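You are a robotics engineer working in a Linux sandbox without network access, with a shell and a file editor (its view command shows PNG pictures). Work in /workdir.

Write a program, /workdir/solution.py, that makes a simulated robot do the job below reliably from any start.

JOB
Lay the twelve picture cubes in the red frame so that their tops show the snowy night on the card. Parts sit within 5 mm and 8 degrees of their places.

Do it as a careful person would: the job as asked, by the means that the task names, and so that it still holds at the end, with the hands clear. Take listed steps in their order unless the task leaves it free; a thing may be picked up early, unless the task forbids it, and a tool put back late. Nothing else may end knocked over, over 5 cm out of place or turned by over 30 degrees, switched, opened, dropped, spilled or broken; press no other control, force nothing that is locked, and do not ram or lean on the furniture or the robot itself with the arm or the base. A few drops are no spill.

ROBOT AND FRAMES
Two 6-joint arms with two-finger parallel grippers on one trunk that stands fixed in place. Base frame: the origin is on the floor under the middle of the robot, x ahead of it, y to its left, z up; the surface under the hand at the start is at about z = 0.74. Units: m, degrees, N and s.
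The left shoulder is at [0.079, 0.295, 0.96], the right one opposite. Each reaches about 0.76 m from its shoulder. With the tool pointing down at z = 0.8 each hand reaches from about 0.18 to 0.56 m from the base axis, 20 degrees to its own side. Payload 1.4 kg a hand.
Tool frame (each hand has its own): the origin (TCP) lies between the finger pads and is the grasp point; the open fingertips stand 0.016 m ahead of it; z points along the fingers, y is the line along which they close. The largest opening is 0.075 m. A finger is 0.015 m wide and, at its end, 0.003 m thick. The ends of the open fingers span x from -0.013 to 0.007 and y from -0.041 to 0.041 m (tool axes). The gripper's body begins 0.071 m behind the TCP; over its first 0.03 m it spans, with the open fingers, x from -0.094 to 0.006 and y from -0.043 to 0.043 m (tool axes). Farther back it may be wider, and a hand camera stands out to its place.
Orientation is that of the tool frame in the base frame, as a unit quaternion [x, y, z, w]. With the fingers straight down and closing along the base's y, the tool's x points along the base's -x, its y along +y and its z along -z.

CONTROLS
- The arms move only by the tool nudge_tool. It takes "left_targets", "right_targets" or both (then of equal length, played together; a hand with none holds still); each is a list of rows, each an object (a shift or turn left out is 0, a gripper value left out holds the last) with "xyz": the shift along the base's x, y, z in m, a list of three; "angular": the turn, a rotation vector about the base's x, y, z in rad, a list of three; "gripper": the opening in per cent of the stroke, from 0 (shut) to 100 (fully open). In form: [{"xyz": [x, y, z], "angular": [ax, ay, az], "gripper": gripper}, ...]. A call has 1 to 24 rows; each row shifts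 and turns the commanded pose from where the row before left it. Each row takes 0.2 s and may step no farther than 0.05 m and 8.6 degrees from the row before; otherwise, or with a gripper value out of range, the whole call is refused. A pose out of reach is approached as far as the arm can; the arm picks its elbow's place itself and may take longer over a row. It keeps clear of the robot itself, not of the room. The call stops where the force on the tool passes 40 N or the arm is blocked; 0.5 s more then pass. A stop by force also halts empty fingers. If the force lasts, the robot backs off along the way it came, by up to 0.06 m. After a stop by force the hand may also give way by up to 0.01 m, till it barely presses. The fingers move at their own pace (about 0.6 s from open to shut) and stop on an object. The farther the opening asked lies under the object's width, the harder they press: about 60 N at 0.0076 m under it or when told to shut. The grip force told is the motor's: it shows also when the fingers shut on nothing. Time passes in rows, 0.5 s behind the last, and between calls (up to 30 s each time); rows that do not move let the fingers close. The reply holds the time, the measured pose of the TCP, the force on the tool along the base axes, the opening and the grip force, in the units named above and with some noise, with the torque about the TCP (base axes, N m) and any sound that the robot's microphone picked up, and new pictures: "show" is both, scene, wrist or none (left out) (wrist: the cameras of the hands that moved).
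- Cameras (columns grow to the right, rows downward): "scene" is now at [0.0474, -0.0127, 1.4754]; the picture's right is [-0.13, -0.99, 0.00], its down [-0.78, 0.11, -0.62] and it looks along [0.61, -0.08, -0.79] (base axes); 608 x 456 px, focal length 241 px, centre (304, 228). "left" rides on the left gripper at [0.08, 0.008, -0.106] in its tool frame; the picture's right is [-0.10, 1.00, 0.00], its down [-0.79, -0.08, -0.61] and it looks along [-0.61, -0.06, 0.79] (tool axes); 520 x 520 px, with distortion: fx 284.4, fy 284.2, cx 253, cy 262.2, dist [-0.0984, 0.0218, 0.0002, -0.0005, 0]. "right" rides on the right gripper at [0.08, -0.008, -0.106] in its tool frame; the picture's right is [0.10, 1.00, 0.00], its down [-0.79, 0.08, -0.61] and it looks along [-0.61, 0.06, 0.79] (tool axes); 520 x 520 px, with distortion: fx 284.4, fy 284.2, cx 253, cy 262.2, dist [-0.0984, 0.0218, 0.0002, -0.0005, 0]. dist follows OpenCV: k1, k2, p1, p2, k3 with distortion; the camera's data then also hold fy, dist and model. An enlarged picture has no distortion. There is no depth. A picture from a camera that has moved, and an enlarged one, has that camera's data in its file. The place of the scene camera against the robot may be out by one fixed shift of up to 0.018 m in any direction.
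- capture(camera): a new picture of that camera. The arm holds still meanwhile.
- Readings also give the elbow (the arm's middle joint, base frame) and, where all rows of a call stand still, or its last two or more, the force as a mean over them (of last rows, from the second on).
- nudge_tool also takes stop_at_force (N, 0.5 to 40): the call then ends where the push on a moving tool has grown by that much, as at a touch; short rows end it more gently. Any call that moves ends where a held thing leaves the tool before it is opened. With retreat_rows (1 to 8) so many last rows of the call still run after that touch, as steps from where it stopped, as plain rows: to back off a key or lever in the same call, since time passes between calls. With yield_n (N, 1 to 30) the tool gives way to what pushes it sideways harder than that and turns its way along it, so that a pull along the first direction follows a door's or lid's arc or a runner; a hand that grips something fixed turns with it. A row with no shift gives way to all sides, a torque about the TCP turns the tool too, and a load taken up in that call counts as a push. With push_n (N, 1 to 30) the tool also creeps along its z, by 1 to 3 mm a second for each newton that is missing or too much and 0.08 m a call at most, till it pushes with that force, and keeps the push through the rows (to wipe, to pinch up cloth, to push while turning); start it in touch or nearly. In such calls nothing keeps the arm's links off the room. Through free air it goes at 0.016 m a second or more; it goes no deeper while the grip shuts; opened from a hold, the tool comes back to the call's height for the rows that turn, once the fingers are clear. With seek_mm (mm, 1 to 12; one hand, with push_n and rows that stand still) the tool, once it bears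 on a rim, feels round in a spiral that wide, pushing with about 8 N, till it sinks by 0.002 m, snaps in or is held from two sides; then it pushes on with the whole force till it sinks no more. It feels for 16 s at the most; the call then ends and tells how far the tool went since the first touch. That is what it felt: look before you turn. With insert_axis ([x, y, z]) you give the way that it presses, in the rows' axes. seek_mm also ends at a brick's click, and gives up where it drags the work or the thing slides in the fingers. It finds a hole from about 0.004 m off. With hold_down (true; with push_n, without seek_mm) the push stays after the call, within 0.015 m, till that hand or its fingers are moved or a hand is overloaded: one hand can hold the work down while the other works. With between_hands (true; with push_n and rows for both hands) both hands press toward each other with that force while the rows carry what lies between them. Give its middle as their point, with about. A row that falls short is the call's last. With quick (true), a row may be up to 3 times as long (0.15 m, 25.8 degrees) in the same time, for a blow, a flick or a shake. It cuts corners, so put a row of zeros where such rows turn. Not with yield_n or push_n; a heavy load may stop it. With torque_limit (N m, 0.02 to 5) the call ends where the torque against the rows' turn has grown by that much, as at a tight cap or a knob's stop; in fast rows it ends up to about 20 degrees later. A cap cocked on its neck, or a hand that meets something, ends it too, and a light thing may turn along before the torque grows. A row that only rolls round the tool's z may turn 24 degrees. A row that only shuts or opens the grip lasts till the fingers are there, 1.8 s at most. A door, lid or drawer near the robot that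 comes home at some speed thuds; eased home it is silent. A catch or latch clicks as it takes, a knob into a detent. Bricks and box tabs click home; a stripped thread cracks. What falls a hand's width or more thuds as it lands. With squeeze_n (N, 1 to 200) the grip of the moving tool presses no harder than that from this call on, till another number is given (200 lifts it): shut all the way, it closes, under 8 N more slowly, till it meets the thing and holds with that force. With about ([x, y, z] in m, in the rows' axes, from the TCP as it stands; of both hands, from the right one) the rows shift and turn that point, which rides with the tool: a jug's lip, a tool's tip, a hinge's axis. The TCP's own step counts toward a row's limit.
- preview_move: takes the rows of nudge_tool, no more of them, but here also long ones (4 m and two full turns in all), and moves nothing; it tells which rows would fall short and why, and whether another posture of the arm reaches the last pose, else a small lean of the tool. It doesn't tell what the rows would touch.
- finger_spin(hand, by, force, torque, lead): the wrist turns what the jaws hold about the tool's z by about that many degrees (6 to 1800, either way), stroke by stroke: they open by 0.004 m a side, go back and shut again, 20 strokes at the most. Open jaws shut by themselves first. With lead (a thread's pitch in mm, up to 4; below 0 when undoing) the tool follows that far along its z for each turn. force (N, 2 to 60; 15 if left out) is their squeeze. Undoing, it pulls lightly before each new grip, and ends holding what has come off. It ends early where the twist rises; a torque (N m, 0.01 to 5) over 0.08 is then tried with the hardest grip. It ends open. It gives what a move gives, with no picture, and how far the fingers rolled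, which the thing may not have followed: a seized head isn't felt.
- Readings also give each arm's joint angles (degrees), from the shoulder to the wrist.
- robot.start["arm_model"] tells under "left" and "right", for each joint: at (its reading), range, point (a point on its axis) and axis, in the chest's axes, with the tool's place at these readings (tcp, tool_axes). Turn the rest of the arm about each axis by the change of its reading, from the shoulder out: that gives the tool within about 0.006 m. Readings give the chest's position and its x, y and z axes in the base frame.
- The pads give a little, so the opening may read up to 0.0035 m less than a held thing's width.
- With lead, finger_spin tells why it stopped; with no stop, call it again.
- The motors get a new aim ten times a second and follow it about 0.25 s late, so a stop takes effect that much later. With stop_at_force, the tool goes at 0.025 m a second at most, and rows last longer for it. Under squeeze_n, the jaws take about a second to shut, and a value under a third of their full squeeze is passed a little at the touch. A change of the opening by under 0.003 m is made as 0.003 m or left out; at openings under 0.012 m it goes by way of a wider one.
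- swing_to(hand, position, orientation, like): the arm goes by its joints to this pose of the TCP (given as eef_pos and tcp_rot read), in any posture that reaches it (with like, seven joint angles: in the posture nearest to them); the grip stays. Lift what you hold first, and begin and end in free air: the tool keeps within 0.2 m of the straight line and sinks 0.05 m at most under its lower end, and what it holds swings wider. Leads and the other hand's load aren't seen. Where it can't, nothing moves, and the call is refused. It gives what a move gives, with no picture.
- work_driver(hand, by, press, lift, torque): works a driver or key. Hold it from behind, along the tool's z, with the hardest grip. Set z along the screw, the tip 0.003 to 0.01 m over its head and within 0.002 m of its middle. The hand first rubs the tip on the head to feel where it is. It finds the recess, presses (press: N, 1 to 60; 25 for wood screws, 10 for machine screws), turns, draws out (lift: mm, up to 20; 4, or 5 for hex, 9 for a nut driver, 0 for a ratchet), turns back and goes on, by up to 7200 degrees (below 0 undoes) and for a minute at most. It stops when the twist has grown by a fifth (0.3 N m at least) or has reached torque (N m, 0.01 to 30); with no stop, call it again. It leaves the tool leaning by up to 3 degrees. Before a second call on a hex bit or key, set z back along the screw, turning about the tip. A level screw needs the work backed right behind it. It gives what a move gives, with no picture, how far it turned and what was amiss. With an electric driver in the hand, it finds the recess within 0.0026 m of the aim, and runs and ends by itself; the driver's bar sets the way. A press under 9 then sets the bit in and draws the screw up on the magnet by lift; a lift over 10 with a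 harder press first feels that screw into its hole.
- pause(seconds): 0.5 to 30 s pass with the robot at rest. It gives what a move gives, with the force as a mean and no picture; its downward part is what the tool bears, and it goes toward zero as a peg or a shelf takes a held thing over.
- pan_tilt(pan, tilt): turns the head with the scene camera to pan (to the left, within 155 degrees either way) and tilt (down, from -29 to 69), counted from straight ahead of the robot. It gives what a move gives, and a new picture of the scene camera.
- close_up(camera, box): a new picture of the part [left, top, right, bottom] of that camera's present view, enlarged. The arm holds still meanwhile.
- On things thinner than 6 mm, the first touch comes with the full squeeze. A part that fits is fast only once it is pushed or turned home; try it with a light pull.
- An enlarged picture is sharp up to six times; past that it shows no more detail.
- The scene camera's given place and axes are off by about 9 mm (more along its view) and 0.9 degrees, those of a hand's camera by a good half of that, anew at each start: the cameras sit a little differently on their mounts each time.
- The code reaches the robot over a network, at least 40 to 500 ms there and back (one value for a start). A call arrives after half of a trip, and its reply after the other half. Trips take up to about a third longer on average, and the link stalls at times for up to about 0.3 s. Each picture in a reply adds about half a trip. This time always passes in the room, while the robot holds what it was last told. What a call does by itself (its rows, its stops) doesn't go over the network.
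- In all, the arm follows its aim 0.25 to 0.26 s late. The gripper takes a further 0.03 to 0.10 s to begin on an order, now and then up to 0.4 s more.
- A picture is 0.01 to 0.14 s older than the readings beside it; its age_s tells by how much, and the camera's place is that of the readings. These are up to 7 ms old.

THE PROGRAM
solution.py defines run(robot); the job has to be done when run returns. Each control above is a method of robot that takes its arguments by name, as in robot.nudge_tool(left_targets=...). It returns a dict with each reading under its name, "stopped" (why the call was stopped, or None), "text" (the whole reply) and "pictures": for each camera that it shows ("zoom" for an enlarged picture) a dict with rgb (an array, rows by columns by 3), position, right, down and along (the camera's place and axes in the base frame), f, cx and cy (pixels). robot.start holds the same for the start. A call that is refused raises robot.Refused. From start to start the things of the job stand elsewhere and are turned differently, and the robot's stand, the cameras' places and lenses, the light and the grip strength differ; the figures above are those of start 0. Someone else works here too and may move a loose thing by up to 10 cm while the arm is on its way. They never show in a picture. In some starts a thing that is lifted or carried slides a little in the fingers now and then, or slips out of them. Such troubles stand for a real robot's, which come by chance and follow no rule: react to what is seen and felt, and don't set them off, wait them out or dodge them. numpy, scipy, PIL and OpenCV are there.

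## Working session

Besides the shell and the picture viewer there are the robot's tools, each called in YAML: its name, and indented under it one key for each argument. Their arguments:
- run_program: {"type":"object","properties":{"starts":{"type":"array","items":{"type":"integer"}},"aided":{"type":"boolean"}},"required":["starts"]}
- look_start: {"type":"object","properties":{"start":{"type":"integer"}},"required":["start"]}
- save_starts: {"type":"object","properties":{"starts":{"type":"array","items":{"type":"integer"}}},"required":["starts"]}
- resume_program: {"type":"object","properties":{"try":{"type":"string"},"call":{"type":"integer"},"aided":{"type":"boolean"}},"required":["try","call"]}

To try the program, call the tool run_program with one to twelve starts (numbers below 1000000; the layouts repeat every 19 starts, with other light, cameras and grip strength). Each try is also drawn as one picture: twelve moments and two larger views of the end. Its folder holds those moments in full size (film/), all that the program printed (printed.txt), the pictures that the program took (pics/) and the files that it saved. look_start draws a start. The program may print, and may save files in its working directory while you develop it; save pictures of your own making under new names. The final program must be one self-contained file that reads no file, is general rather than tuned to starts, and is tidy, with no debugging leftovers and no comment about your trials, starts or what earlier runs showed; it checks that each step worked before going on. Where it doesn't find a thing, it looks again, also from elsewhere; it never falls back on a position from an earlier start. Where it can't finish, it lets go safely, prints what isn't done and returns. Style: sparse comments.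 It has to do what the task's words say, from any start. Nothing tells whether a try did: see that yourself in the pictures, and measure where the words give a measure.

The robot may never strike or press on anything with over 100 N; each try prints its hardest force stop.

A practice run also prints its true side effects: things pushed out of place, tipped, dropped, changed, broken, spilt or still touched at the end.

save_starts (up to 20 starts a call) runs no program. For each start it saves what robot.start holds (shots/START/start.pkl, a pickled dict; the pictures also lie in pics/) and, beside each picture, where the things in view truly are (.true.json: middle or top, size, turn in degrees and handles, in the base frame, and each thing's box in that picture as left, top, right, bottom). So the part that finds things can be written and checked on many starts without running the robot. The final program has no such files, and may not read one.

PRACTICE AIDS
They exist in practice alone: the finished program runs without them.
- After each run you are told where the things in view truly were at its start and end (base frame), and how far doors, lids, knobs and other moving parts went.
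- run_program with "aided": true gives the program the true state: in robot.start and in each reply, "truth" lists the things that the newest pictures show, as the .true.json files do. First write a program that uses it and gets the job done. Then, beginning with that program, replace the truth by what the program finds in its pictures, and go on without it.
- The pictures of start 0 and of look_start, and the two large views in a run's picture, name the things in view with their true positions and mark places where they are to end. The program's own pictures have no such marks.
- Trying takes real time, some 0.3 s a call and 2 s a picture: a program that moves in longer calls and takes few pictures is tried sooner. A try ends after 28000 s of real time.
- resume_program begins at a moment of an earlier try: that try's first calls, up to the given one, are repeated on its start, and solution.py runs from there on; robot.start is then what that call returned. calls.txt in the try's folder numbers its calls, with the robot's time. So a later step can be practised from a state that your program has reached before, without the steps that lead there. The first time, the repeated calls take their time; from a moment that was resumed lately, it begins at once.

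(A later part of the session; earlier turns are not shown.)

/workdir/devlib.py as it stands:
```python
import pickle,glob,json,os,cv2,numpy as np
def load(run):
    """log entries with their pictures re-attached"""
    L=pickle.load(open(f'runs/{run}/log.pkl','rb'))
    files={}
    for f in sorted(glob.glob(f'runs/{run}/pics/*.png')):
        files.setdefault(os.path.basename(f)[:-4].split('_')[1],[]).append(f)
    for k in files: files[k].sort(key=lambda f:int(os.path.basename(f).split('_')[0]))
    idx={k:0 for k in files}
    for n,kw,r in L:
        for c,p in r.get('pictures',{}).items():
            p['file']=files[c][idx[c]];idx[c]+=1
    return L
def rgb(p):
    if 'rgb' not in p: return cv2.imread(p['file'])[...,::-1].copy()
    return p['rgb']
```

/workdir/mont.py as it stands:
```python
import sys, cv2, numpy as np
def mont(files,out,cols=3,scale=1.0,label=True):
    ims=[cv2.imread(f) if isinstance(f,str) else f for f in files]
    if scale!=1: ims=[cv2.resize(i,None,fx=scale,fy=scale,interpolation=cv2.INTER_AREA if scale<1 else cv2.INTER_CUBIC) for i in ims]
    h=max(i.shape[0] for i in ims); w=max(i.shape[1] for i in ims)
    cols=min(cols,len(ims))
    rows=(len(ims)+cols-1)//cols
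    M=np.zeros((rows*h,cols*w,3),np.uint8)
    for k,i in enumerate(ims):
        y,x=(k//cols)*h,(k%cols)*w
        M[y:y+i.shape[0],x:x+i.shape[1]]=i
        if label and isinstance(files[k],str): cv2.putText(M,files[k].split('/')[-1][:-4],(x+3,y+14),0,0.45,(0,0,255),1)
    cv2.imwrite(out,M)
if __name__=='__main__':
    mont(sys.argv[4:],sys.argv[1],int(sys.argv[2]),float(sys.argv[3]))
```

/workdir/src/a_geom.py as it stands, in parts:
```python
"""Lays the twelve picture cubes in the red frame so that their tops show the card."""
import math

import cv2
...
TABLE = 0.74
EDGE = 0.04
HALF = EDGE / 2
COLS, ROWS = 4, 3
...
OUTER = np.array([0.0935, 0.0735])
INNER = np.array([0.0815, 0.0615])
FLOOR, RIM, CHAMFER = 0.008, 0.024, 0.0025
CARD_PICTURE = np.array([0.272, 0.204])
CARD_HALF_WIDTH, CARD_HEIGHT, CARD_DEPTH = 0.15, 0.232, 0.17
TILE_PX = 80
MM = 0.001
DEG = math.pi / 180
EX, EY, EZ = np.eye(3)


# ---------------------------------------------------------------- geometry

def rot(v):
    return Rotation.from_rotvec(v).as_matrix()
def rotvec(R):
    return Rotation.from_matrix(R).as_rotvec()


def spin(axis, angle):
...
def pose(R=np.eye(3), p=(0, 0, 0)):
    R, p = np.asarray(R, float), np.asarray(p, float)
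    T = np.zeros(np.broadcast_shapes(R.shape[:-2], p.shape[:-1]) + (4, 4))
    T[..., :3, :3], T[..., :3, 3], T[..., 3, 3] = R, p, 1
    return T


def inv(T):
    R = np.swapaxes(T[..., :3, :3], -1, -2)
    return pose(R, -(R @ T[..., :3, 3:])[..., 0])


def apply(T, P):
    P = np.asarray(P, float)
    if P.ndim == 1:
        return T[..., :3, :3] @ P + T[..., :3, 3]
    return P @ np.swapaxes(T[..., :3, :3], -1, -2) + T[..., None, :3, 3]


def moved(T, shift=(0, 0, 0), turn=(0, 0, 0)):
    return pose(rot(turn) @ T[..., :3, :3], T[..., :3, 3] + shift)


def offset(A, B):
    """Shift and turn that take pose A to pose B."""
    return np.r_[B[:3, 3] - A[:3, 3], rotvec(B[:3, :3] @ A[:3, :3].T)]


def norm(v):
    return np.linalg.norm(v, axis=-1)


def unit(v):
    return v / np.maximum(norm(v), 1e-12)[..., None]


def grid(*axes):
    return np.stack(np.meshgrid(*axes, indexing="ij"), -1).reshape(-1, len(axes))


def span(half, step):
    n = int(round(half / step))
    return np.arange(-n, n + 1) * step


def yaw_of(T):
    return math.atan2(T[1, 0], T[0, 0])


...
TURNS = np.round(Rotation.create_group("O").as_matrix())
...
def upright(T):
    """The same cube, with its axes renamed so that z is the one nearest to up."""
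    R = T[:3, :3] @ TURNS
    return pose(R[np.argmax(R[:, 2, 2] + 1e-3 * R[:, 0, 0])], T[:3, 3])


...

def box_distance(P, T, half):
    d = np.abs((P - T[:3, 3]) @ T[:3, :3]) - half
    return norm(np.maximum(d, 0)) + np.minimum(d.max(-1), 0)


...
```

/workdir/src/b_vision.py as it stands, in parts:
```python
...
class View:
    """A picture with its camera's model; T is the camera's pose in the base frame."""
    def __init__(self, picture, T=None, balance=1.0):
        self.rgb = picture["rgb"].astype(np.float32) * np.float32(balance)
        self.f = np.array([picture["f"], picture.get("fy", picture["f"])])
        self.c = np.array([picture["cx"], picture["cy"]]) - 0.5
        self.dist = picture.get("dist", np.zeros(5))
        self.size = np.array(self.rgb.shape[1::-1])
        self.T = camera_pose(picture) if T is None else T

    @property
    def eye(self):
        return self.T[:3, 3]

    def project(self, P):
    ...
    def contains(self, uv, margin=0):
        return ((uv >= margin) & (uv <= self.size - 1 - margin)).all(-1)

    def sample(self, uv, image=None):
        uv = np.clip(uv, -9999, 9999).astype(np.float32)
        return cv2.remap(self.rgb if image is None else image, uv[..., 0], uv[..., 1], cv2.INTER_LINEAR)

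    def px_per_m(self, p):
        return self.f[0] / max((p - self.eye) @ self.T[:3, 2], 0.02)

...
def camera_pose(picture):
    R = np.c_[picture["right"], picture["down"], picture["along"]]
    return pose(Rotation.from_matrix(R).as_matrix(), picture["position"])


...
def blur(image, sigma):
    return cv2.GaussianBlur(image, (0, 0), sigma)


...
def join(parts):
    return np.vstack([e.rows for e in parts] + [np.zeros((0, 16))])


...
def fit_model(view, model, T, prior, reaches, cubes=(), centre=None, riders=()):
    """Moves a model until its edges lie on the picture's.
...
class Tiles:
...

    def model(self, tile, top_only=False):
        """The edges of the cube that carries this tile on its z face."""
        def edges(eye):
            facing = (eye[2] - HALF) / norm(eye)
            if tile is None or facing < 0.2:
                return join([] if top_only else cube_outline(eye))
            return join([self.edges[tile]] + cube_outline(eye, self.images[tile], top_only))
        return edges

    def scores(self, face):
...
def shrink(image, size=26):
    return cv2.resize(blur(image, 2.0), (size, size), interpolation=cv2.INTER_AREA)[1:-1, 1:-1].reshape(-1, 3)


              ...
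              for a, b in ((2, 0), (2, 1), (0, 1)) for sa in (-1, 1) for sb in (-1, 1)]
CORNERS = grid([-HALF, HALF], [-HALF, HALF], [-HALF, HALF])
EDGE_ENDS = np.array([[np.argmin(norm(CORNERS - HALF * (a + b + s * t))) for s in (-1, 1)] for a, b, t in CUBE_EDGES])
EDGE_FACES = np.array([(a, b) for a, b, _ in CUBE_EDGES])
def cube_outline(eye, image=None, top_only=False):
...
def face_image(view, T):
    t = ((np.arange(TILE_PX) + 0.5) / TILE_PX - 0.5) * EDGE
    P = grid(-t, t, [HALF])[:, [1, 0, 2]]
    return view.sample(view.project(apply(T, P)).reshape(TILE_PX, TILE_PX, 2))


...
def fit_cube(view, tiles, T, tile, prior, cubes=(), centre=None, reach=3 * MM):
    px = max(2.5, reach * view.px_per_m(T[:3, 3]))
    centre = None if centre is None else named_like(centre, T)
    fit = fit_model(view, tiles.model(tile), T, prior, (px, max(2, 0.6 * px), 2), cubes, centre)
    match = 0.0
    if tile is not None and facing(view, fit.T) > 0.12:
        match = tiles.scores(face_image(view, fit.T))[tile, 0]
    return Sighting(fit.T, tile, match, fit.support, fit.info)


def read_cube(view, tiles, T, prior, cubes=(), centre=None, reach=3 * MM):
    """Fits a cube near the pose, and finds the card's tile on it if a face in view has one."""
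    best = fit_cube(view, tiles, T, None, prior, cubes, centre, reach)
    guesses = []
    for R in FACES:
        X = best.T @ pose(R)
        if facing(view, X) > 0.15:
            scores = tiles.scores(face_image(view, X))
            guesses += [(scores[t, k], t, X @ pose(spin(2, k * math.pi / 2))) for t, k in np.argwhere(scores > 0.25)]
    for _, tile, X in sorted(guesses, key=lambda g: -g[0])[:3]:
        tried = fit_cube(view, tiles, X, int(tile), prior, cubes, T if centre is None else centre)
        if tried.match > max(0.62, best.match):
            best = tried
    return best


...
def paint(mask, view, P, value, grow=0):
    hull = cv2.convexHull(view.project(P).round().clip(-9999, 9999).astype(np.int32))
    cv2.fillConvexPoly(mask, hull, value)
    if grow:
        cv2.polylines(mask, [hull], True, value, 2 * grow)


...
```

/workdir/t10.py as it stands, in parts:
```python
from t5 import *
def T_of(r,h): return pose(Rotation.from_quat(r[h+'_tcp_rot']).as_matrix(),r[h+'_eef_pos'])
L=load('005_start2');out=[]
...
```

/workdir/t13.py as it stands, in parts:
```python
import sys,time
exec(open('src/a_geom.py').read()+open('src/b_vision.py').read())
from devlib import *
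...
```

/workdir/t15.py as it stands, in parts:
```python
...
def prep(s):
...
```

View /workdir/v/a.png

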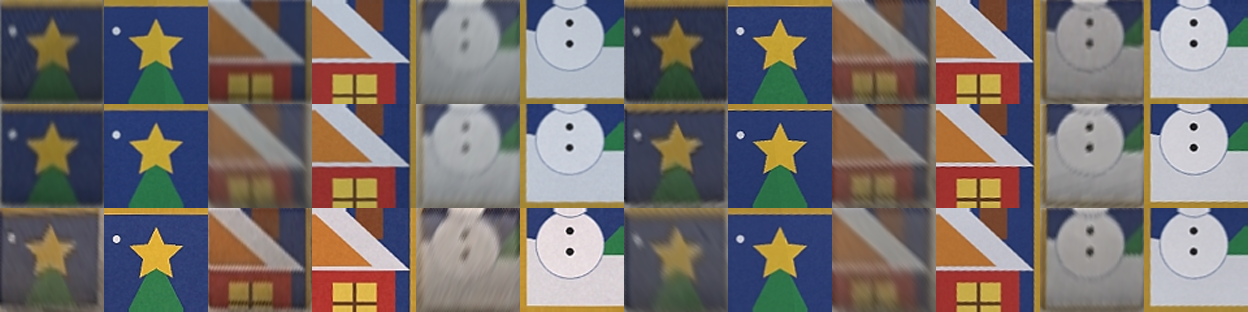

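```bash
cd /workdir && python3 - <<'E'
from t13 import *
ims=[]
for s in (2,17):
    L=load(f'005_start{s}')
    for i,(n,kw,r) in enumerate(L):
        if n=='close_up' and kw['camera']!='scene' and kw['box'][0]==150:
            ims.append(r['pictures']['zoom']['file'])
            if len(ims)==1: print({k:v for k,v in r['pictures']['zoom'].items()}); w=L[i-1][2]['pictures']['left']['file']
L=load('005_start17')
W=[r['pictures'][c]['file'] for n,kw,r in L for c in ('left','right') if c in r.get('pictures',{})]
mont([ims[0],ims[1],ims[6],w,W[-1],W[-2]],'v/a.png',3,1.0)
E
```

```text
{'position': array([0.246, 0.21 , 1.038]), 'right': array([ 0.1  ,  0.995, -0.001]), 'down': array([ 0.791, -0.079,  0.607]), 'along': array([ 0.603, -0.061, -0.795]), 'f': 677.8, 'cx': 254.5, 'cy': 353.8, 'age_s': 0.094, 'file': 'runs/005_start2/pics/017_zoom.png'}
```

View /workdir/v/a.png

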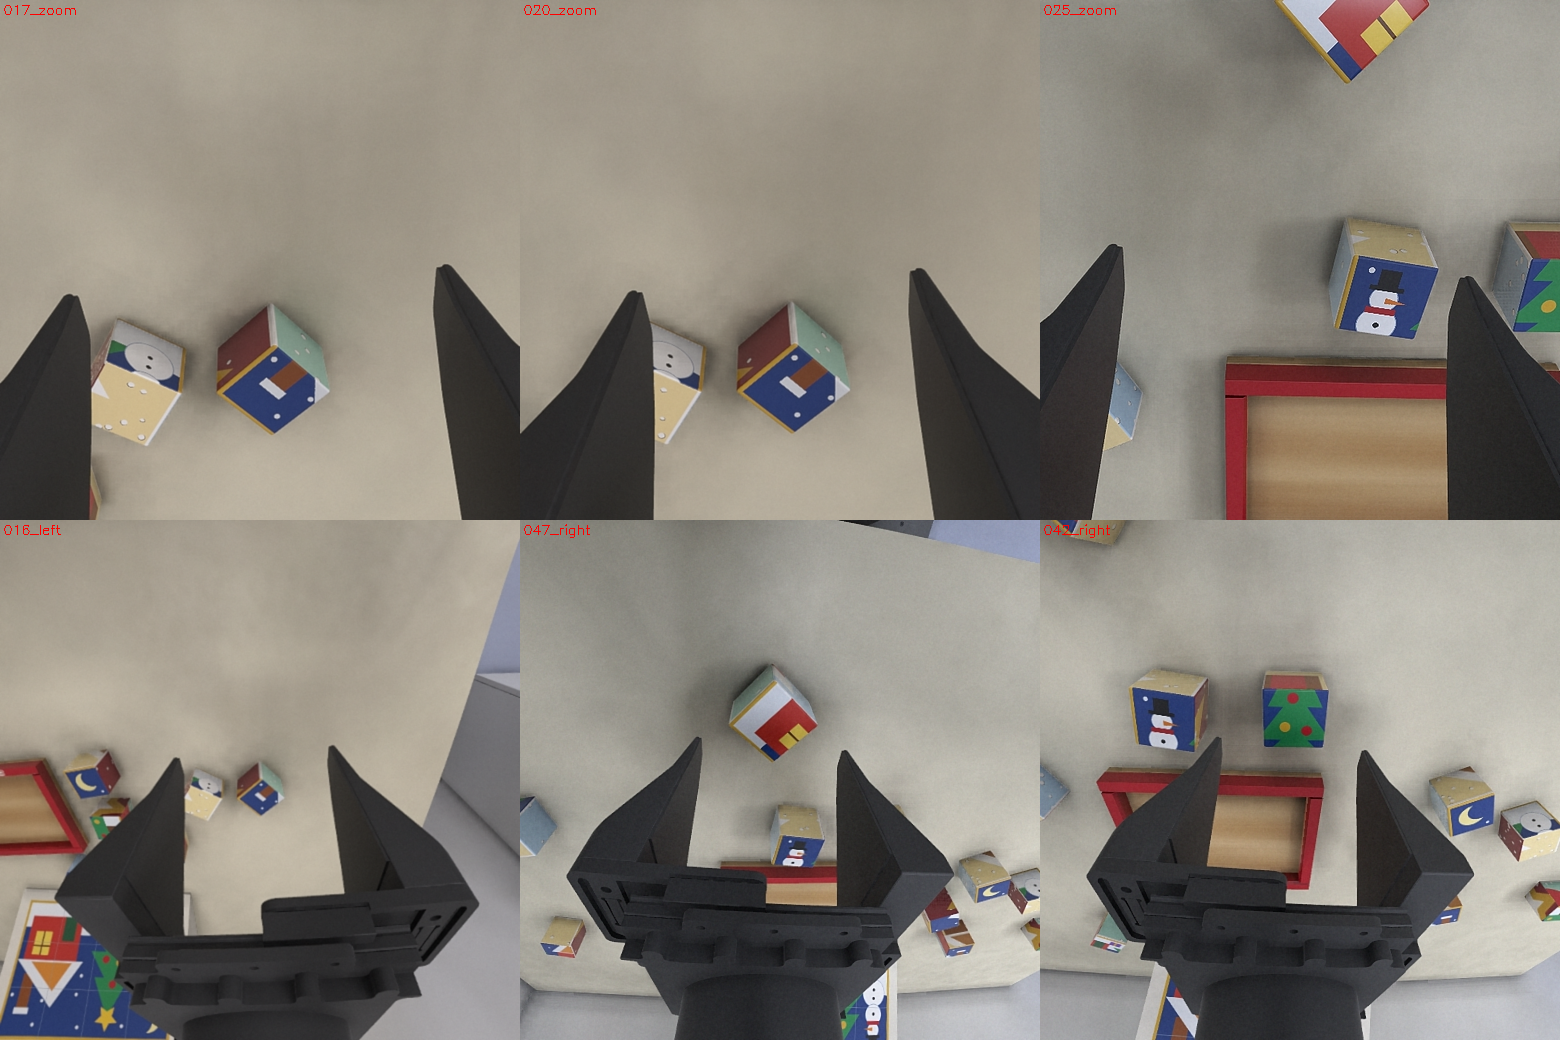

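```bash
cd /workdir && cat > t16.py <<'E'
from t13 import *
TIP=np.array([0.005,0.0015,0.016])
def fingertips(v,opening):
    """v.T: camera in tool frame"""
    light=v.rgb.max(-1);out=[]
    for s in (-1,1):
        p=np.array([TIP[0],s*(opening/2+TIP[1]),TIP[2]]);uv=v.project(p)
        k=v.px_per_m(p)*MM
        up=unit(v.project(p+MM*EZ)-uv);side=np.array([-up[1],up[0]])
        a,b=span(16,0.1),span(16,0.1)
        G=uv+k*(a[:,None,None]*up+b[None,:,None]*side)
        im=v.sample(G,light);lo,hi=np.percentile(im[:60],5),np.median(im[-60:])
        n,lab,st,_=cv2.connectedComponentsWithStats((im<(lo+hi)/2).astype(np.uint8))
        m=lab==1+st[1:,4].argmax();top=np.flatnonzero(m.sum(1)>12).max()
        out.append(G[top,int(round(np.flatnonzero(m[top-5]).mean()))])
    return np.array(out)
allr=[]
for s in (2,5,28,10,13,17):
    L=load(f'005_start{s}')
    for name in ('left','right'):
        line=f'{s} {name}'
        p=L[0][2]['pictures'][name];r=L[0][2]
        mount=inv(pose(Rotation.from_quat(r[name+'_tcp_rot']).as_matrix(),r[name+'_eef_pos']))@camera_pose(p)
        line+=str(mount[:3,3]*1000)
        for i,(n,kw,r) in enumerate(L):
            if n=='close_up' and kw['camera']==name and kw['box'][0]==150:
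                o=L[i-1][2][name+'_opening']
                for p in (r['pictures']['zoom'],L[i-1][2]['pictures'][name]):
                    p['rgb']=rgb(p);v=View(p,mount);uv=fingertips(v,o)
                    P=np.array([[TIP[0],s_*(o/2+TIP[1]),TIP[2]] for s_ in (-1,1)])
                    f=least_squares(lambda x:(v.project(P-x*MM)-uv).ravel(),np.zeros(3))
                    line+=f' {np.round(f.x,1)}';allr.append(f.x)
        print(line)
a=np.array(allr).reshape(-1,4,3);print(a.mean(0),a.std(0),(a-a[:,:1]).std(0))
E
python3 t16.py
```

```text
2 left[  80.39     7.251 -105.83 ] [-0.4 -0.1 -0.5] [-0.4 -0.1 -0.5] [-0.5 -0.2 -0.6] [-0.4 -0.1 -0.6]
2 right[  79.976   -8.039 -106.306] [-4.   3.8  4. ] [-7.7  3.9  1.9] [-9.4  5.5  8.7] [-3.2  3.2  1.9]
5 left[  80.909    7.602 -106.325] [-4.3 -1.9  9. ] [-13.3  -5.8  17.1] [-4.6 -2.   9.3] [-4.5 -2.1  9.5]
5 right[  79.799   -7.722 -106.274] [ 3.3 -1.1 -2.9] [ 3.4 -1.1 -3. ] [ 2.9 -1.1 -2.3] [ 2.9 -1.2 -2.2]
28 left[  78.478    7.154 -106.258] [ 5.1 -1.4 -1.2] [ 5.2 -1.5 -1.1] [ 5.  -1.5 -1.2] [ 5.2 -1.4 -1.2]
28 right[  78.697   -8.025 -106.571] [-4.8 -3.  -1.8] [-4.7 -3.1 -1.7] [-15.4  -4.8   6.3] [-15.7  -4.8   6.9]
10 left[  79.594    6.137 -105.733] [-9.6  3.9  1.6] [-9.5  4.   1.3] [-10.    3.9   1.9] [-9.9  3.9  2.1]
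10 right[  80.857   -8.272 -105.385] [-13.5   0.8   2.9] [-13.3   0.9   2.8] [-13.8   0.8   3.3] [-13.7   0.9   3.4]
13 left[  79.903    6.482 -105.931] [-1.  -0.5 -0. ] [-1.  -0.6  0.1] [-0.9 -0.6 -0.4] [-0.9 -0.6 -0.3]
13 right[  79.851   -8.367 -106.116] [-6.6 -0.1 -3.1] [-6.8 -0.2 -3. ] [-6.4 -0.2 -3.5] [-6.5 -0.2 -3.2]
17 left[  80.747    7.785 -106.253] [-3.3  4.2  3.9] [-2.9  4.1  3.4] [-3.3  4.1  3.8] [-3.3  4.1  4.1]
17 right[  79.751   -7.758 -106.385] [  1.4   0.7 -10.2] [  1.6   0.6 -10.4] [ 1.   0.6 -9.8] [  1.2   0.8 -10. ]
[[-3.153  0.433  0.14 ]
 [-4.125  0.097  0.585]
 [-4.624  0.37   1.304]
 [-4.085  0.214  0.865]] [[5.065 2.287 4.554]
 [5.906 2.832 6.064]
 [6.256 2.774 5.229]
 [6.157 2.496 4.845]] [[0.    0.    0.   ]
 [2.628 1.084 2.365]
 [3.127 0.699 2.471]
 [3.031 0.496 2.484]]
```

```bash
cd /workdir && python3 - <<'E'
import re
s=open('src/a_geom.py').read()
s=s.replace("import math\n","import itertools\nimport math\n")
s=s.replace('''def offset(A, B):''','''def raised(T, height):
    return moved(T, height * EZ)


def offset(A, B):''')
s=s.replace('''def box_distance(''','''def box_corners(half):
    return grid(*[(-h, h) for h in half])


def box_distance(''')
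s=s.replace('''def yaw_of(T):''','''def far_apart(points, count, first=0):
    chosen = [first]
    while len(chosen) < min(count, len(points)):
        chosen.append(int(norm(points[:, None] - points[chosen]).min(1).argmax()))
    return chosen


def yaw_of(T):''')
s=s.replace('''EX, EY, EZ = np.eye(3)
''','''EX, EY, EZ = np.eye(3)


class Trouble(Exception):
    """A step did not work out; the table has to be looked over again."""
''')
open('src/a_geom.py','w').write(s)
s=open('src/b_vision.py').read()
s=s.replace('''        self.T = camera_pose(picture) if T is None else T
''','''        self.T = camera_pose(picture) if T is None else T
        self.free = np.ones(self.rgb.shape[:2], np.uint8)
''')
s=s.replace('''        return ((uv >= margin) & (uv <= self.size - 1 - margin)).all(-1)
''','''        at = np.clip(uv, 0, self.size - 1).astype(int)
        return ((uv >= margin) & (uv <= self.size - 1 - margin)).all(-1) & (self.free[at[..., 1], at[..., 0]] > 0)
''')
s=s.replace('''    def model(self, tile, top_only=False):
        """The edges of the cube that carries this tile on its z face."""
        def edges(eye):
            facing = (eye[2] - HALF) / norm(eye)
            if tile is None or facing < 0.2:
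                return join([] if top_only else cube_outline(eye))
            return join([self.edges[tile]] + cube_outline(eye, self.images[tile], top_only))
        return edges
''','''    def model(self, tile, top_only=False, face=None):
        """The edges of the cube that carries this tile on its z face, in the colours of the face as seen."""
        gain, haze = 1.0, 0.0
        if face is not None:
            seen, printed = shrink(face), self.turned[tile, 0]
            gain = np.clip(seen.std(0).sum() / printed.std(0).sum(), 0.45, 1.1)
            haze = np.clip(seen.mean(0) - gain * printed.mean(0), -15, 55)

        def edges(eye):
            if tile is None or (eye[2] - HALF) / norm(eye) < 0.2:
                return join([] if top_only else cube_outline(eye))
            rows = join([self.edges[tile]] + cube_outline(eye, self.images[tile], top_only))
            rows[:, 9:15] = (gain * rows[:, 9:15].reshape(-1, 3) + haze).reshape(-1, 6)
            return rows
        return edges
''')
s=s.replace('''    fit = fit_model(view, tiles.model(tile), T, prior, (px, max(2, 0.6 * px), 2), cubes, centre)
''','''    face = face_image(view, T) if tile is not None and T[2, 2] < 0.8 else None
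    fit = fit_model(view, tiles.model(tile, face=face), T, prior, (px, max(2, 0.6 * px), 2), cubes, centre)
''')
s=s.replace("if tried.match > max(0.62, best.match):","if tried.match > max(MATCH, best.match):")
s=s.replace('''CORNERS = grid([-HALF, HALF], [-HALF, HALF], [-HALF, HALF])
''','''CORNERS = box_corners([HALF] * 3)
MATCH = 0.54
''')
open('src/b_vision.py','w').write(s)
E
cat > src/c_arm.py <<'E'


# ---------------------------------------------------------------- the arms

LOW = np.radians([-148, -88, 2, -88, 2, -118])
HIGH = np.radians([173, 118, 175, 88, 178, 118])
UPPER_ARM, FOREARM, STRAIGHT = 0.264, math.hypot(0.06, 0.245), math.atan2(0.06, 0.245)
PARK = np.radians([-8, -35, 95, 60, 90, 0])
STROKE = 0.075
# Tool frame: the middle of a finger's end, and per height along a finger its back edge and its thickness.
TIP = np.array([-0.0005, 0, 0.016])
FINGER = np.array([(16, -6, 3), (8, -12, 4.5), (0, -18, 5.5), (-10, -27, 7), (-20, -35, 10), (-30, -44, 14),
                   (-42, -65, 21), (-53, -96, 28), (-70, -96, 28)]) * MM


def links(side, q):
    q = np.moveaxis(np.asarray(q, float), -1, 0)
    steps = [pose(spin(2, -side * q[0]), (0.06, 0.3 * side, 0.96)), pose(spin(1, q[1]), (0.02, 0, 0)),
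             pose(spin(1, q[2]), (0, 0, UPPER_ARM)), pose(spin(1, q[3]), (-0.06, 0, 0.245)),
             pose(spin(0, -side * q[4]), (0, 0, 0.074)), pose(spin(1, q[5])),
             pose(spin(0, side * math.pi / 2), (0.044, -side * 0.1663, 0))]
    return list(itertools.accumulate(steps, np.matmul))


def tool_pose(side, q):
    return links(side, q)[-1]


def joints(side, T):
    """Joint angles for tool poses; an arm that would be too short is given straight."""
    W = apply(T, (-0.044, 0, -0.1663)) - (0.06, 0.3 * side, 0.96)
    heading = np.arctan2(W[..., 1], W[..., 0])
    R = spin(2, -heading) @ T[..., :3, :3]
    pitch = np.arctan2(R[..., 0, 2], R[..., 2, 2]) % (2 * math.pi)
    swing = np.arccos(np.clip(-side * R[..., 1, 2], -1, 1))
    u = np.hypot(W[..., 0], W[..., 1]) - 0.02 - 0.074 * np.sin(pitch)
    v = W[..., 2] - 0.074 * np.cos(pitch)
    bend = np.arccos(np.clip((u * u + v * v - UPPER_ARM ** 2 - FOREARM ** 2) / (2 * UPPER_ARM * FOREARM), -1, 1))
    shoulder = np.arctan2(u, v) - np.arctan2(FOREARM * np.sin(bend), UPPER_ARM + FOREARM * np.cos(bend))
    x = (spin(0, side * swing) @ spin(1, -pitch) @ R)[..., 0]
    return np.stack([-side * heading, shoulder, bend + STRAIGHT, pitch - shoulder - bend - STRAIGHT, swing,
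                     np.arctan2(-x[..., 2], x[..., 0])], -1)


def attitude(yaw, pitch):
    """The tool pointing down, turned by yaw, then pitched so that its camera comes down."""
    return spin(2, yaw) @ np.diag([-1.0, 1, -1]) @ spin(1, -np.asarray(pitch))


def finger_points(opening):
    """Points on the fingers, by finger and height."""
    return np.array([[grid(np.linspace(back, 0.006, 3), sign * (opening / 2 + np.array([0, thick])), [z])
                      for z, back, thick in FINGER] for sign in (-1, 1)])


def hand_balls(side, opening):
    """Balls (x, y, z, radius) that cover the hand, in the tool frame."""
    fingers = finger_points(opening).reshape(-1, 3)
    body = [(x, y, -80, 17) for x in (-80, -45, -9) for y in (-28, 0, 28)]
    rest = [(-44, 0, -118, 32), (-44, 0, -166, 58), (88, 8 * side, -117, 20), (55, 4 * side, -127, 14),
            (20, 0, -132, 14)]
    return np.vstack([np.c_[fingers, np.zeros(len(fingers))], np.array(body + rest) * MM])


class Arm:
    """One arm. Poses are true ones: the joints' offsets and their friction are allowed for in here."""

    def __init__(self, robot, name):
        self.robot, self.name, self.side = robot, name, 1 if name == "left" else -1
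        self.bias = np.zeros(6)
        self.lag = np.radians([0.25, 0.8, 0.65, 0.5, 0.45, 0.4])
        self.sag, self.way = np.zeros(6), np.zeros(6)
        self.balance = 1.0
        self.held = None
        self.take(robot.start)
        self.aim = self.read_pose
        self.mount = inv(self.read_pose) @ camera_pose(self.picture)

    def take(self, reply):
        self.read_pose = pose(Rotation.from_quat(reply[self.name + "_tcp_rot"]).as_matrix(), reply[self.name + "_eef_pos"])
        self.read = joints(self.side, self.read_pose)
        self.opening = reply[self.name + "_opening"]
        self.picture = reply.get("pictures", {}).get(self.name)

    @property
    def q(self):
        return self.read + self.bias

    @property
    def T(self):
        return tool_pose(self.side, self.q)

    def room(self, q):
        """How far postures are from the joints' limits and from a straight elbow."""
        read = q - self.bias
        bend = np.minimum(q, read)[..., 2] - STRAIGHT
        return np.minimum(np.minimum(read - LOW, HIGH - read).min(-1), 0.5 * (bend - 10 * DEG))

    def view(self):
        if self.picture is None:
            self.picture = self.robot.capture(camera=self.name)["pictures"][self.name]
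        view = View(self.picture, self.T @ self.mount, self.balance)
        parts = [finger[k:k + 2].reshape(-1, 3) for finger in finger_points(self.opening) for k in range(len(FINGER) - 1)]
        for part in parts + [grid((-0.094, 0.006), (-0.045, 0.045), (-0.062, -0.1))]:
            paint(view.free, view, apply(self.T, part), 0, 3)
        return view

    def send(self, aims, look=False, opening=None):
        rows = []
        for a, b in zip([self.aim] + list(aims), aims):
            step = offset(a, b)
            count = int(max(norm(step[:3]) / 0.049, norm(step[3:]) / (8.5 * DEG))) + 1
            rows += [{"xyz": (step[:3] / count).tolist(), "angular": (step[3:] / count).tolist()} for _ in range(count)]
        if opening is not None:
            rows[0]["gripper"] = float(np.clip(100 * opening / STROKE, 0, 100))
        self.aim = aims[-1]
        for k in range(0, len(rows), 24):
            reply = self.robot.nudge_tool(**{self.name + "_targets": rows[k:k + 24]},
                                          **({"show": "wrist"} if look and k + 24 >= len(rows) else {}))
            self.take(reply)
            if reply["stopped"]:
                self.aim = self.read_pose
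                raise Trouble(f"the {self.name} arm was stopped: {reply['stopped']}")

    def follow(self, path, look=False, opening=None):
        """Goes through postures. Each joint is aimed ahead by what its friction makes it trail."""
        before, lead = self.read, joints(self.side, self.aim) - self.read
        old_lead, way, mark, aims = lead, self.way, self.q, []
        for q in path:
            going = np.abs(q - mark) > 0.05 * DEG
            way, mark = np.where(going, np.sign(q - mark), way), np.where(going, q, mark)
            lead = np.where(going, self.sag + way * self.lag, lead)
            aimed = np.clip(q - self.bias + lead, LOW + DEG, HIGH - DEG)
            aimed[2] = max(aimed[2], STRAIGHT + 6 * DEG)
            aims.append(tool_pose(self.side, aimed))
        self.send(aims + aims[-1:], look, opening)
        lead, gone = aimed - self.read, self.read - before
        slid = np.abs(gone) > 0.1 * DEG
        reversed_ = slid & (way * self.way < 0) & (np.abs(gone).max() < 12 * DEG)
        self.lag += 0.3 * reversed_ * (np.clip(way * (lead - old_lead) / 2, 0.1 * DEG, 1.5 * DEG) - self.lag)
        self.sag = np.where(slid, lead - way * self.lag, np.clip(self.sag, lead - self.lag, lead + self.lag))
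        log('move', self.name, before=before, want=path[-1] - self.bias, read=self.read, aimed=aimed, way=way, old=old_lead, lag=self.lag.copy())  #dev
        self.way = way

    def line(self, T, step=0.015, look=False, opening=None):
        start = self.T
        d = offset(start, T)
        count = int(max(norm(d[:3]) / step, norm(d[3:]) / (4 * DEG))) + 1
        path = joints(self.side, np.array([moved(start, d[:3] * t, d[3:] * t) for t in np.arange(1, count + 1) / count]))
        if self.room(path[-1]) < min(0, self.room(self.q)) - 2 * DEG:
            raise Trouble(f"out of the {self.name} arm's reach")
        self.follow(path, look, opening)

    def grip(self, opening, rows=3):
        self.send([self.aim] * rows, opening=opening)


def fingertips(view, opening):
    """Where the two fingers end, in the tool frame and in the picture. The view is in the tool frame."""
    tips = np.array([(0.005, sign * (opening / 2 + 0.0015), TIP[2]) for sign in (-1, 1)])
    found = []
    for tip in tips:
        uv = view.project(tip)
        up = unit(view.project(tip + MM * EZ) - uv)
        steps = span(0.018, 0.0001) * view.px_per_m(tip)
        at = uv + steps[:, None, None] * up + steps[:, None] * (-up[1], up[0])
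        light = view.sample(at, view.rgb.max(-1))
        dark = light < (np.percentile(light[:60], 5) + np.median(light[-60:])) / 2
        _, labels, stats, _ = cv2.connectedComponentsWithStats(dark.astype(np.uint8))
        finger = labels == 1 + stats[1:, cv2.CC_STAT_AREA].argmax()
        end = np.flatnonzero(finger.sum(1) > 12).max()
        found.append(at[end, round(np.flatnonzero(finger[end - 5]).mean())])
    return tips, np.array(found)
E
python3 - <<'E'
exec(''.join(open(f'/workdir/src/{f}.py').read() for f in ('a_geom','b_vision','c_arm')))
np.set_printoptions(precision=3,suppress=True,linewidth=200)
rng=np.random.default_rng(0)
for side in (1,-1):
    q=np.radians([10,20,80,60,90,0])+rng.normal(0,.3,(100,6))
    print(np.abs(joints(side,tool_pose(side,q))-q).max())
print(tool_pose(1,np.radians([14.1,10.6,88.6,80.8,90.5,14.0])))
for p in ([-8,-35,95,60,90,0],[-8,-25,85,65,90,0],[-8,-30,100,50,90,0]):
    print(np.array([l[:3,3] for l in links(1,np.radians(p))])[[2,3,5,6]].round(2).tolist())
import sys;sys.path.insert(0,'/workdir')
from devlib import *
L=load('005_start17');r=L[20][2];print({k:v for k,v in r.items() if k not in('text','truth','pictures')})
print([ (n,list(r)) for n,kw,r in L if n=='close_up'][0])
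E
```

```text
5.995204332975845e-15
1.9984014443252818e-15
[[-1.     0.002  0.002  0.327]
 [ 0.002  1.     0.008  0.224]
 [-0.002  0.008 -1.     0.999]
 [ 0.     0.     0.     1.   ]]
[[-0.07, 0.28, 1.18], [0.11, 0.31, 1.35], [0.17, 0.32, 1.31], [0.29, 0.33, 1.19]]
[[-0.03, 0.29, 1.2], [0.15, 0.31, 1.37], [0.21, 0.32, 1.33], [0.32, 0.34, 1.2]]
[[-0.05, 0.28, 1.19], [0.16, 0.31, 1.33], [0.22, 0.32, 1.29], [0.34, 0.34, 1.17]]
{'stopped': None, 'time': 11.7, 'left_eef_pos': [0.3286, 0.2005, 0.9316], 'left_tcp_rot': [0.001, 1.0, -0.002, -0.003], 'left_contact_force': [-0.8, 0.0, 0.0], 'left_mean force': [-0.61, 0.3, -0.31], 'left_ft_torque': [0.0, 0.03, 0.03], 'left_opening': 0.0751, 'left_grip_force': 0.0, 'left_joint angles': [17.6, 13.3, 0.0, 100.8, 66.1, 89.8, 17.5], 'left_elbow': [0.1371, 0.276, 1.2168], 'right_eef_pos': [0.2185, -0.4584, 0.9701], 'right_tcp_rot': [0.345, 0.939, -0.001, -0.004], 'right_contact_force': [1.8, -1.0, 1.0], 'right_mean force': [1.21, -0.9, 0.26], 'right_ft_torque': [0.01, 0.0, -0.03], 'right_opening': 0.0751, 'right_grip_force': 0.2, 'right_joint angles': [-44.0, -0.4, 0.0, 107.4, 73.5, 90.3, -3.7], 'right_elbow': [0.0729, -0.3121, 1.224], "left joints allow a turn about the tool's z of": [140.0, -100.0], 'chest position': [0.0001, -0.0001, 0.96], 'chest axes': [[1.0, 0.0, 0.0], [0.0, 1.0, 0.0], [0.0, 0.0, 1.0]], 'head pan, tilt': [-0.1, 54.1]}
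('close_up', ['stopped', 'text', '4.96 times; it has an f, cx and cy of its own', 'truth', 'pictures'])
```

```bash
cd /workdir && sed -i 's/PARK = np.radians(\[-8, -35, 95, 60, 90, 0\])/PARK = np.radians([-8, -25, 85, 65, 90, 0])/' src/c_arm.py && cat > src/d_plan.py <<'E'


# ---------------------------------------------------------------- planning

HOVER = 0.07
DEPTH = 0.011
MIDDLE = np.array([-0.003, 0, 0.011])
YAWS = np.arange(24) * 15 * DEG
AXES = np.vstack([np.eye(3), -np.eye(3)])
PLAY = 2 * INNER - EDGE * np.array([COLS, ROWS])
PLATE = pose(p=(-0.05, 0, 0.6)), np.array([0.2, 0.42, 0.31])


class Cube:
    """If the tile is known, the pose's z face carries it. Blank holds the faces known to carry none."""

    def __init__(self, T, tile):
        self.T, self.tile = T, tile
        self.seated = False
        self.blank = []


def cell(tile):
    row, col = divmod(tile, COLS)
    return pose(p=((col - (COLS - 1) / 2) * EDGE, ((ROWS - 1) / 2 - row) * EDGE, FLOOR + HALF))


class Table:
    """What stands where."""

    def __init__(self, frame, card, outline):
        self.frame, self.card, self.outline = frame, card, outline
        self.cubes = []

    def move_frame(self, F):
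        for cube in self.cubes:
            if cube.seated:
                cube.T = F @ inv(self.frame) @ cube.T
        self.frame = F

    def boxes(self, skip=None):
        wall, middle = (OUTER - INNER) / 2, (OUTER + INNER) / 2
        out = [(c.T, HALF) for c in self.cubes if c is not skip]
        for sign in (-1, 1):
            out.append((self.frame @ pose(p=(sign * middle[0], 0, RIM / 2)), (wall[0], OUTER[1], RIM / 2)))
            out.append((self.frame @ pose(p=(0, sign * middle[1], RIM / 2)), (OUTER[0], wall[1], RIM / 2)))
        return out

    def gap(self, P, radius, skip=None):
        """For each set of balls, the least distance to anything (0.06 at most)."""
        sides = min(self.outline[:, 1].min(), -0.5), max(self.outline[:, 1].max(), 0.5)
        d = np.minimum(np.minimum(P[..., 1] - sides[0], sides[1] - P[..., 1]) - 0.01, P[..., 2] - TABLE)
        near = P[..., 0] - radius < 0.22
        d[near] = np.minimum(d[near], box_distance(P[near], *PLATE))
        near = apply(inv(self.card), P)[..., 2] - radius < 0.07
        d[near] = np.minimum(d[near], box_distance(P[near], self.card @ pose(p=CARD_MIDDLE), CARD_HALF) - 4 * MM)
        low = P[..., 2] - radius < TABLE + 0.13
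        points, least = P[low], d[low]
        for T, half in self.boxes(skip):
            least = np.minimum(least, box_distance(points, T, half))
        d[low] = least
        return np.minimum((d - radius).min(-1), 0.06)

    def clearance(self, arm, q, opening, skip=None, held=None):
        frames = links(arm.side, q)
        balls = hand_balls(arm.side, opening)
        if held is not None:
            balls = np.vstack([balls, np.c_[apply(held, grid(*[span(HALF, HALF)] * 3)), np.zeros(27)]])
        limb = np.stack([frames[3][:, :3, 3] * t + frames[2][:, :3, 3] * (1 - t) for t in (0.25, 0.5, 0.75, 1)], 1)
        return self.gap(np.concatenate([apply(frames[-1], balls[:, :3]), limb], 1), np.r_[balls[:, 3], [0.05] * 4], skip)

    def effort(self, arm, tools, opening, skip):
        """How awkward each tool pose is, with the way down to it; infinite if it can't be had."""
        q = joints(arm.side, tools)
        room = np.minimum(arm.room(q), arm.room(joints(arm.side, raised(tools, HOVER))))
        cost = np.full(room.shape, np.inf)
        ok = room > 4 * DEG
        gap = self.clearance(arm, q[ok], opening, skip)
        cost[ok] = np.where(gap > 3 * MM, 2.5 * np.maximum(1 - gap / 0.014, 0) ** 2, np.inf)
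        return cost + 1.5 * np.maximum(1 - room / (18 * DEG), 0) ** 2 + 1.5 * (1 + tools[..., 2, 2])

    def route(self, arm, goal, opening, skip=None):
        """Postures on a free way to the goal; the arm tucks in as far as it has to."""
        t = np.linspace(0, 1, 161)[:, None]
        for tuck in (0, 0.04, 0.08, 0.14, 0.25, 0.5, 1):
            path = arm.q + (goal - arm.q) * (t if tuck < 0.1 else np.clip(2 * t - 0.5, 0, 1))
            path[:, 1:4] += tuck * np.minimum(1, 4 * np.minimum(t, 1 - t)) * (PARK - path)[:, 1:4]
            gap = self.clearance(arm, path, opening, skip, arm.held)
            if gap.min() >= min(0.018, gap[0] - 2 * MM, gap[-1] - 2 * MM):
                return in_rows(arm, path)
        raise Trouble(f"no free way for the {arm.name} arm")

    def free_spots(self, skip):
        spots = grid(np.arange(0.27, 0.56, 0.04), span(0.36, 0.04), [TABLE + HALF])
        gaps = self.gap(spots[:, None] + 0.1 * EZ * 0, np.zeros(1), skip)
        room = np.min([box_distance(spots, *box) for box in self.boxes(skip)], 0)
        inside = [cv2.pointPolygonTest(self.outline.astype(np.float32), tuple(p[:2]), True) for p in spots]
        spots = spots[(gaps > 0.019) & (room > 0.055) & (np.array(inside) > 0.08)]
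        return spots[far_apart(spots, 36)] if len(spots) else spots


def in_rows(arm, path):
    T = tool_pose(arm.side, path)
    turn = norm(rotvec(T[1:, :3, :3] @ np.swapaxes(T[:-1, :3, :3], 1, 2)))
    length = np.r_[0, np.cumsum(np.maximum(norm(np.diff(T[:, :3, 3], axis=0)) / 0.036, turn / (6.5 * DEG)) + 1e-9)]
    count = int(length[-1]) + 2
    at = np.linspace(0, length[-1], count + 1)[1:]
    at[-2] = max(at[-2], length[-1] - 0.4)
    return np.stack([np.interp(at, length, angles) for angles in path.T], -1)


def grip_poses(centre, yaw, pitch, shallow):
    """Tool poses that hold a flat cube by its middle, or by its top alone so as to reach in beside others."""
    R = attitude(yaw, pitch)
    if not shallow:
        return pose(R, centre - R @ MIDDLE)
    ahead, up = 0.005 * np.tan(pitch) - 0.002, HALF - DEPTH + 0.0055 * np.abs(np.sin(pitch))
    return pose(R, centre + np.stack([ahead * np.cos(yaw), ahead * np.sin(yaw), up], -1) - R @ TIP)


def turn_key(axis, pointer, steps):
    """Numbers a turn by the cube's axis that is nearest to one vector, and another one's angle about it."""
    k = np.argmax(axis @ AXES.T, -1)
    angle = np.arctan2((pointer * AXES[(k + 1) % 3]).sum(-1), (pointer * AXES[(k + 2) % 3]).sum(-1))
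    return k * steps + np.round(angle * steps / (2 * math.pi) + 0.01).astype(int) % steps


def hold_key(R_cube, R_tool):
    R = np.swapaxes(R_cube, -1, -2) @ R_tool
    return turn_key(R[..., 1], R[..., 2], 36)


class Step:
    """Take the cube with this grasp (the tool in the cube's frame) to the tool pose `to`, or else to its cell."""

    def __init__(self, cost, arm, cube, grasp, opening, to=None):
        self.cost, self.arm, self.cube, self.grasp, self.opening, self.to = cost, arm, cube, grasp, opening, to


class Planner:
    def __init__(self, table, arms, opening):
        self.table, self.arms, self.opening = table, arms, opening

    def picks(self, cube, shallow, twists=(0,)):
        """Grasps of the cube where it lies: the tool in the cube's frame, and the cost for each arm."""
        U = upright(cube.T)
        turn, pitch, twist = grid(YAWS[::6], np.arange(-40, 56, 5) * DEG, twists).T
        tools = U @ grip_poses(np.zeros(3), turn + twist, pitch, shallow)
        cost = np.array([self.table.effort(arm, tools, self.opening, cube) for arm in self.arms])
        return inv(cube.T) @ tools, cost + 6 * np.abs(twist)

    def into_cell(self, cube, grasps):
        tools = self.table.frame @ raised(cell(cube.tile), DEPTH + 0.014) @ grasps
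        return np.array([1.5 * self.table.effort(arm, tools, EDGE + 0.008, cube) for arm in self.arms])

    def direct(self, cube):
        if cube.tile is None or cube.T[2, 2] < 0.75:
            return None
        grasps, cost = self.picks(cube, True)
        cost = cost + self.into_cell(cube, grasps)
        a, g = np.unravel_index(cost.argmin(), cost.shape)
        return Step(cost[a, g], self.arms[a], cube, grasps[g], self.opening) if np.isfinite(cost[a, g]) else None

    def by_stages(self, cube, goal=None, twists=(0,)):
        """The first move of the cheapest series of moves over free spots of the table.

        It ends in the cube's cell, or with the cube lying in a way that `goal` likes.
        """
        spots = self.table.free_spots(cube)
        if not len(spots):
            return None
        spot, yaw, pitch = grid(range(len(spots)), YAWS, np.arange(-50, 61, 10) * DEG).T
        spot = spot.astype(int)
        # Beyond these pitches the hand would meet the table, so the cube is let go a little aslant.
        taken = np.clip(pitch, -32 * DEG, 50 * DEG)
        tools = grip_poses(spots[spot], yaw, taken, False)
        tools[:, 2, 3] += HALF * (np.cos(pitch - taken) + np.abs(np.sin(pitch - taken)) - 1)
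        effort = np.array([self.table.effort(arm, tools, self.opening, cube) for arm in self.arms])
        a, e = np.nonzero(np.isfinite(effort))
        lying = spin(2, yaw[e])[:, None] @ TURNS
        rests = spot[e, None] * 144 + turn_key(lying[..., 2, :], lying[..., 0, :], 24)
        holds = a[:, None] * 216 + hold_key(lying, attitude(yaw[e], pitch[e])[:, None])
        aslant = np.abs(pitch - taken)[e, None]
        far = 0.6 * norm(spots[spot[e]] - self.table.frame[:3, 3])[:, None]
        put, lift = 1.5 + effort[a, e, None] + 3 * aslant + far, np.where(aslant > 0, np.inf, effort[a, e, None])

        in_hand, at_rest = np.full(2 * 216, np.inf), np.full(len(spots) * 144, np.inf)
        if goal is None:
            grasps = grip_poses(np.zeros(3), *grid(YAWS[::6], np.arange(-30, 51, 10) * DEG).T, True)
            in_hand.reshape(2, -1)[:, hold_key(np.eye(3), grasps[:, :3, :3])] = self.into_cell(cube, grasps)
            np.minimum.at(at_rest, rests, np.where(lying[..., 2, 2] > 0.9, lift + in_hand[holds], np.inf))
        else:
            at_rest[rests[goal(lying)]] = 0
        for _ in range(4):
            total = put + at_rest[rests]
            in_hand[:] = np.inf
            np.minimum.at(in_hand, holds, total)
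            np.minimum.at(at_rest, rests, lift + in_hand[holds])

        grasps, cost = self.picks(cube, False, twists)
        keys = np.arange(2)[:, None] * 216 + hold_key(np.eye(3), grasps[:, :3, :3])
        cost = cost + in_hand[keys]
        k, g = np.unravel_index(cost.argmin(), cost.shape)
        if not np.isfinite(cost[k, g]):
            return None
        way = 0.6 * norm(spots[spot[e]] - cube.T[:3, 3])[:, None]
        best = np.where(holds == keys[k, g], total + way, np.inf).min(1).argmin()
        return Step(cost[k, g], self.arms[k], cube, grasps[g], self.opening, tools[e[best]])
E
python3 - <<'E'
s=open('/workdir/src/a_geom.py').read()
s=s.replace("CARD_HALF_WIDTH, CARD_HEIGHT, CARD_DEPTH = 0.15, 0.232, 0.17\n","""# A box round the card and its stand, in the frame of its picture.
CARD_MIDDLE, CARD_HALF = np.array([0, 0.02, -0.06]), np.array([0.15, 0.137, 0.06])
""")
open('/workdir/src/a_geom.py','w').write(s)
E
cat > t17.py <<'E'
from t15 import *
# card size from the table plane: bottom edge of the card
for s in (2,5,28,10,13,17):
    v,L,F,C,tiles,col,got=prep(s)
    P=apply(C,grid(span(.17,.0005),span(.18,.0005),[0])).reshape(681,721,3)
    im=v.sample(v.project(P)).transpose(1,0,2)[::-1]
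    cv2.imwrite(f'v/c{s}.png',im[...,::-1].astype(np.uint8))
    g=im.sum(-1);col_=np.abs(np.diff(blur(g[:,200:480].mean(1)[:,None],1)[:,0]));row=np.abs(np.diff(blur(g[300:560].mean(0)[:,None],1)[:,0]))
    yb=(360-(575+col_[575:].argmax()+.5))*.0005;yt=(360-(col_[:60].argmax()+.5))*.0005
    xl=(row[:58].argmax()+.5-340)*.0005;xr=(622+row[622:].argmax()+.5-340)*.0005
    b=apply(C,(0,yb,0));k=(TABLE-v.eye[2])/(b[2]-v.eye[2])
    print(s,np.array([yb,yt,xl,xr]),b,round(k,3),apply(C,(0,yt,0)))
E
python3 t17.py
```

```text
2 [-0.121  0.16  -0.155  0.155] [ 0.672 -0.074  0.727] 0.984 [ 0.813 -0.093  0.969]
5 [-0.121  0.151 -0.155  0.155] [0.672 0.095 0.723] 0.977 [0.807 0.098 0.958]
28 [-0.121  0.176 -0.155  0.155] [0.721 0.046 0.72 ] 0.975 [0.871 0.062 0.975]
10 [-0.121  0.179 -0.155  0.155] [ 0.68  -0.084  0.725] 0.98 [ 0.827 -0.106  0.986]
13 [-0.121  0.155 -0.154  0.155] [ 0.669 -0.103  0.724] 0.979 [ 0.806 -0.106  0.964]
17 [-0.121  0.178 -0.155  0.155] [ 0.712 -0.065  0.727] 0.983 [ 0.859 -0.1    0.985]
```

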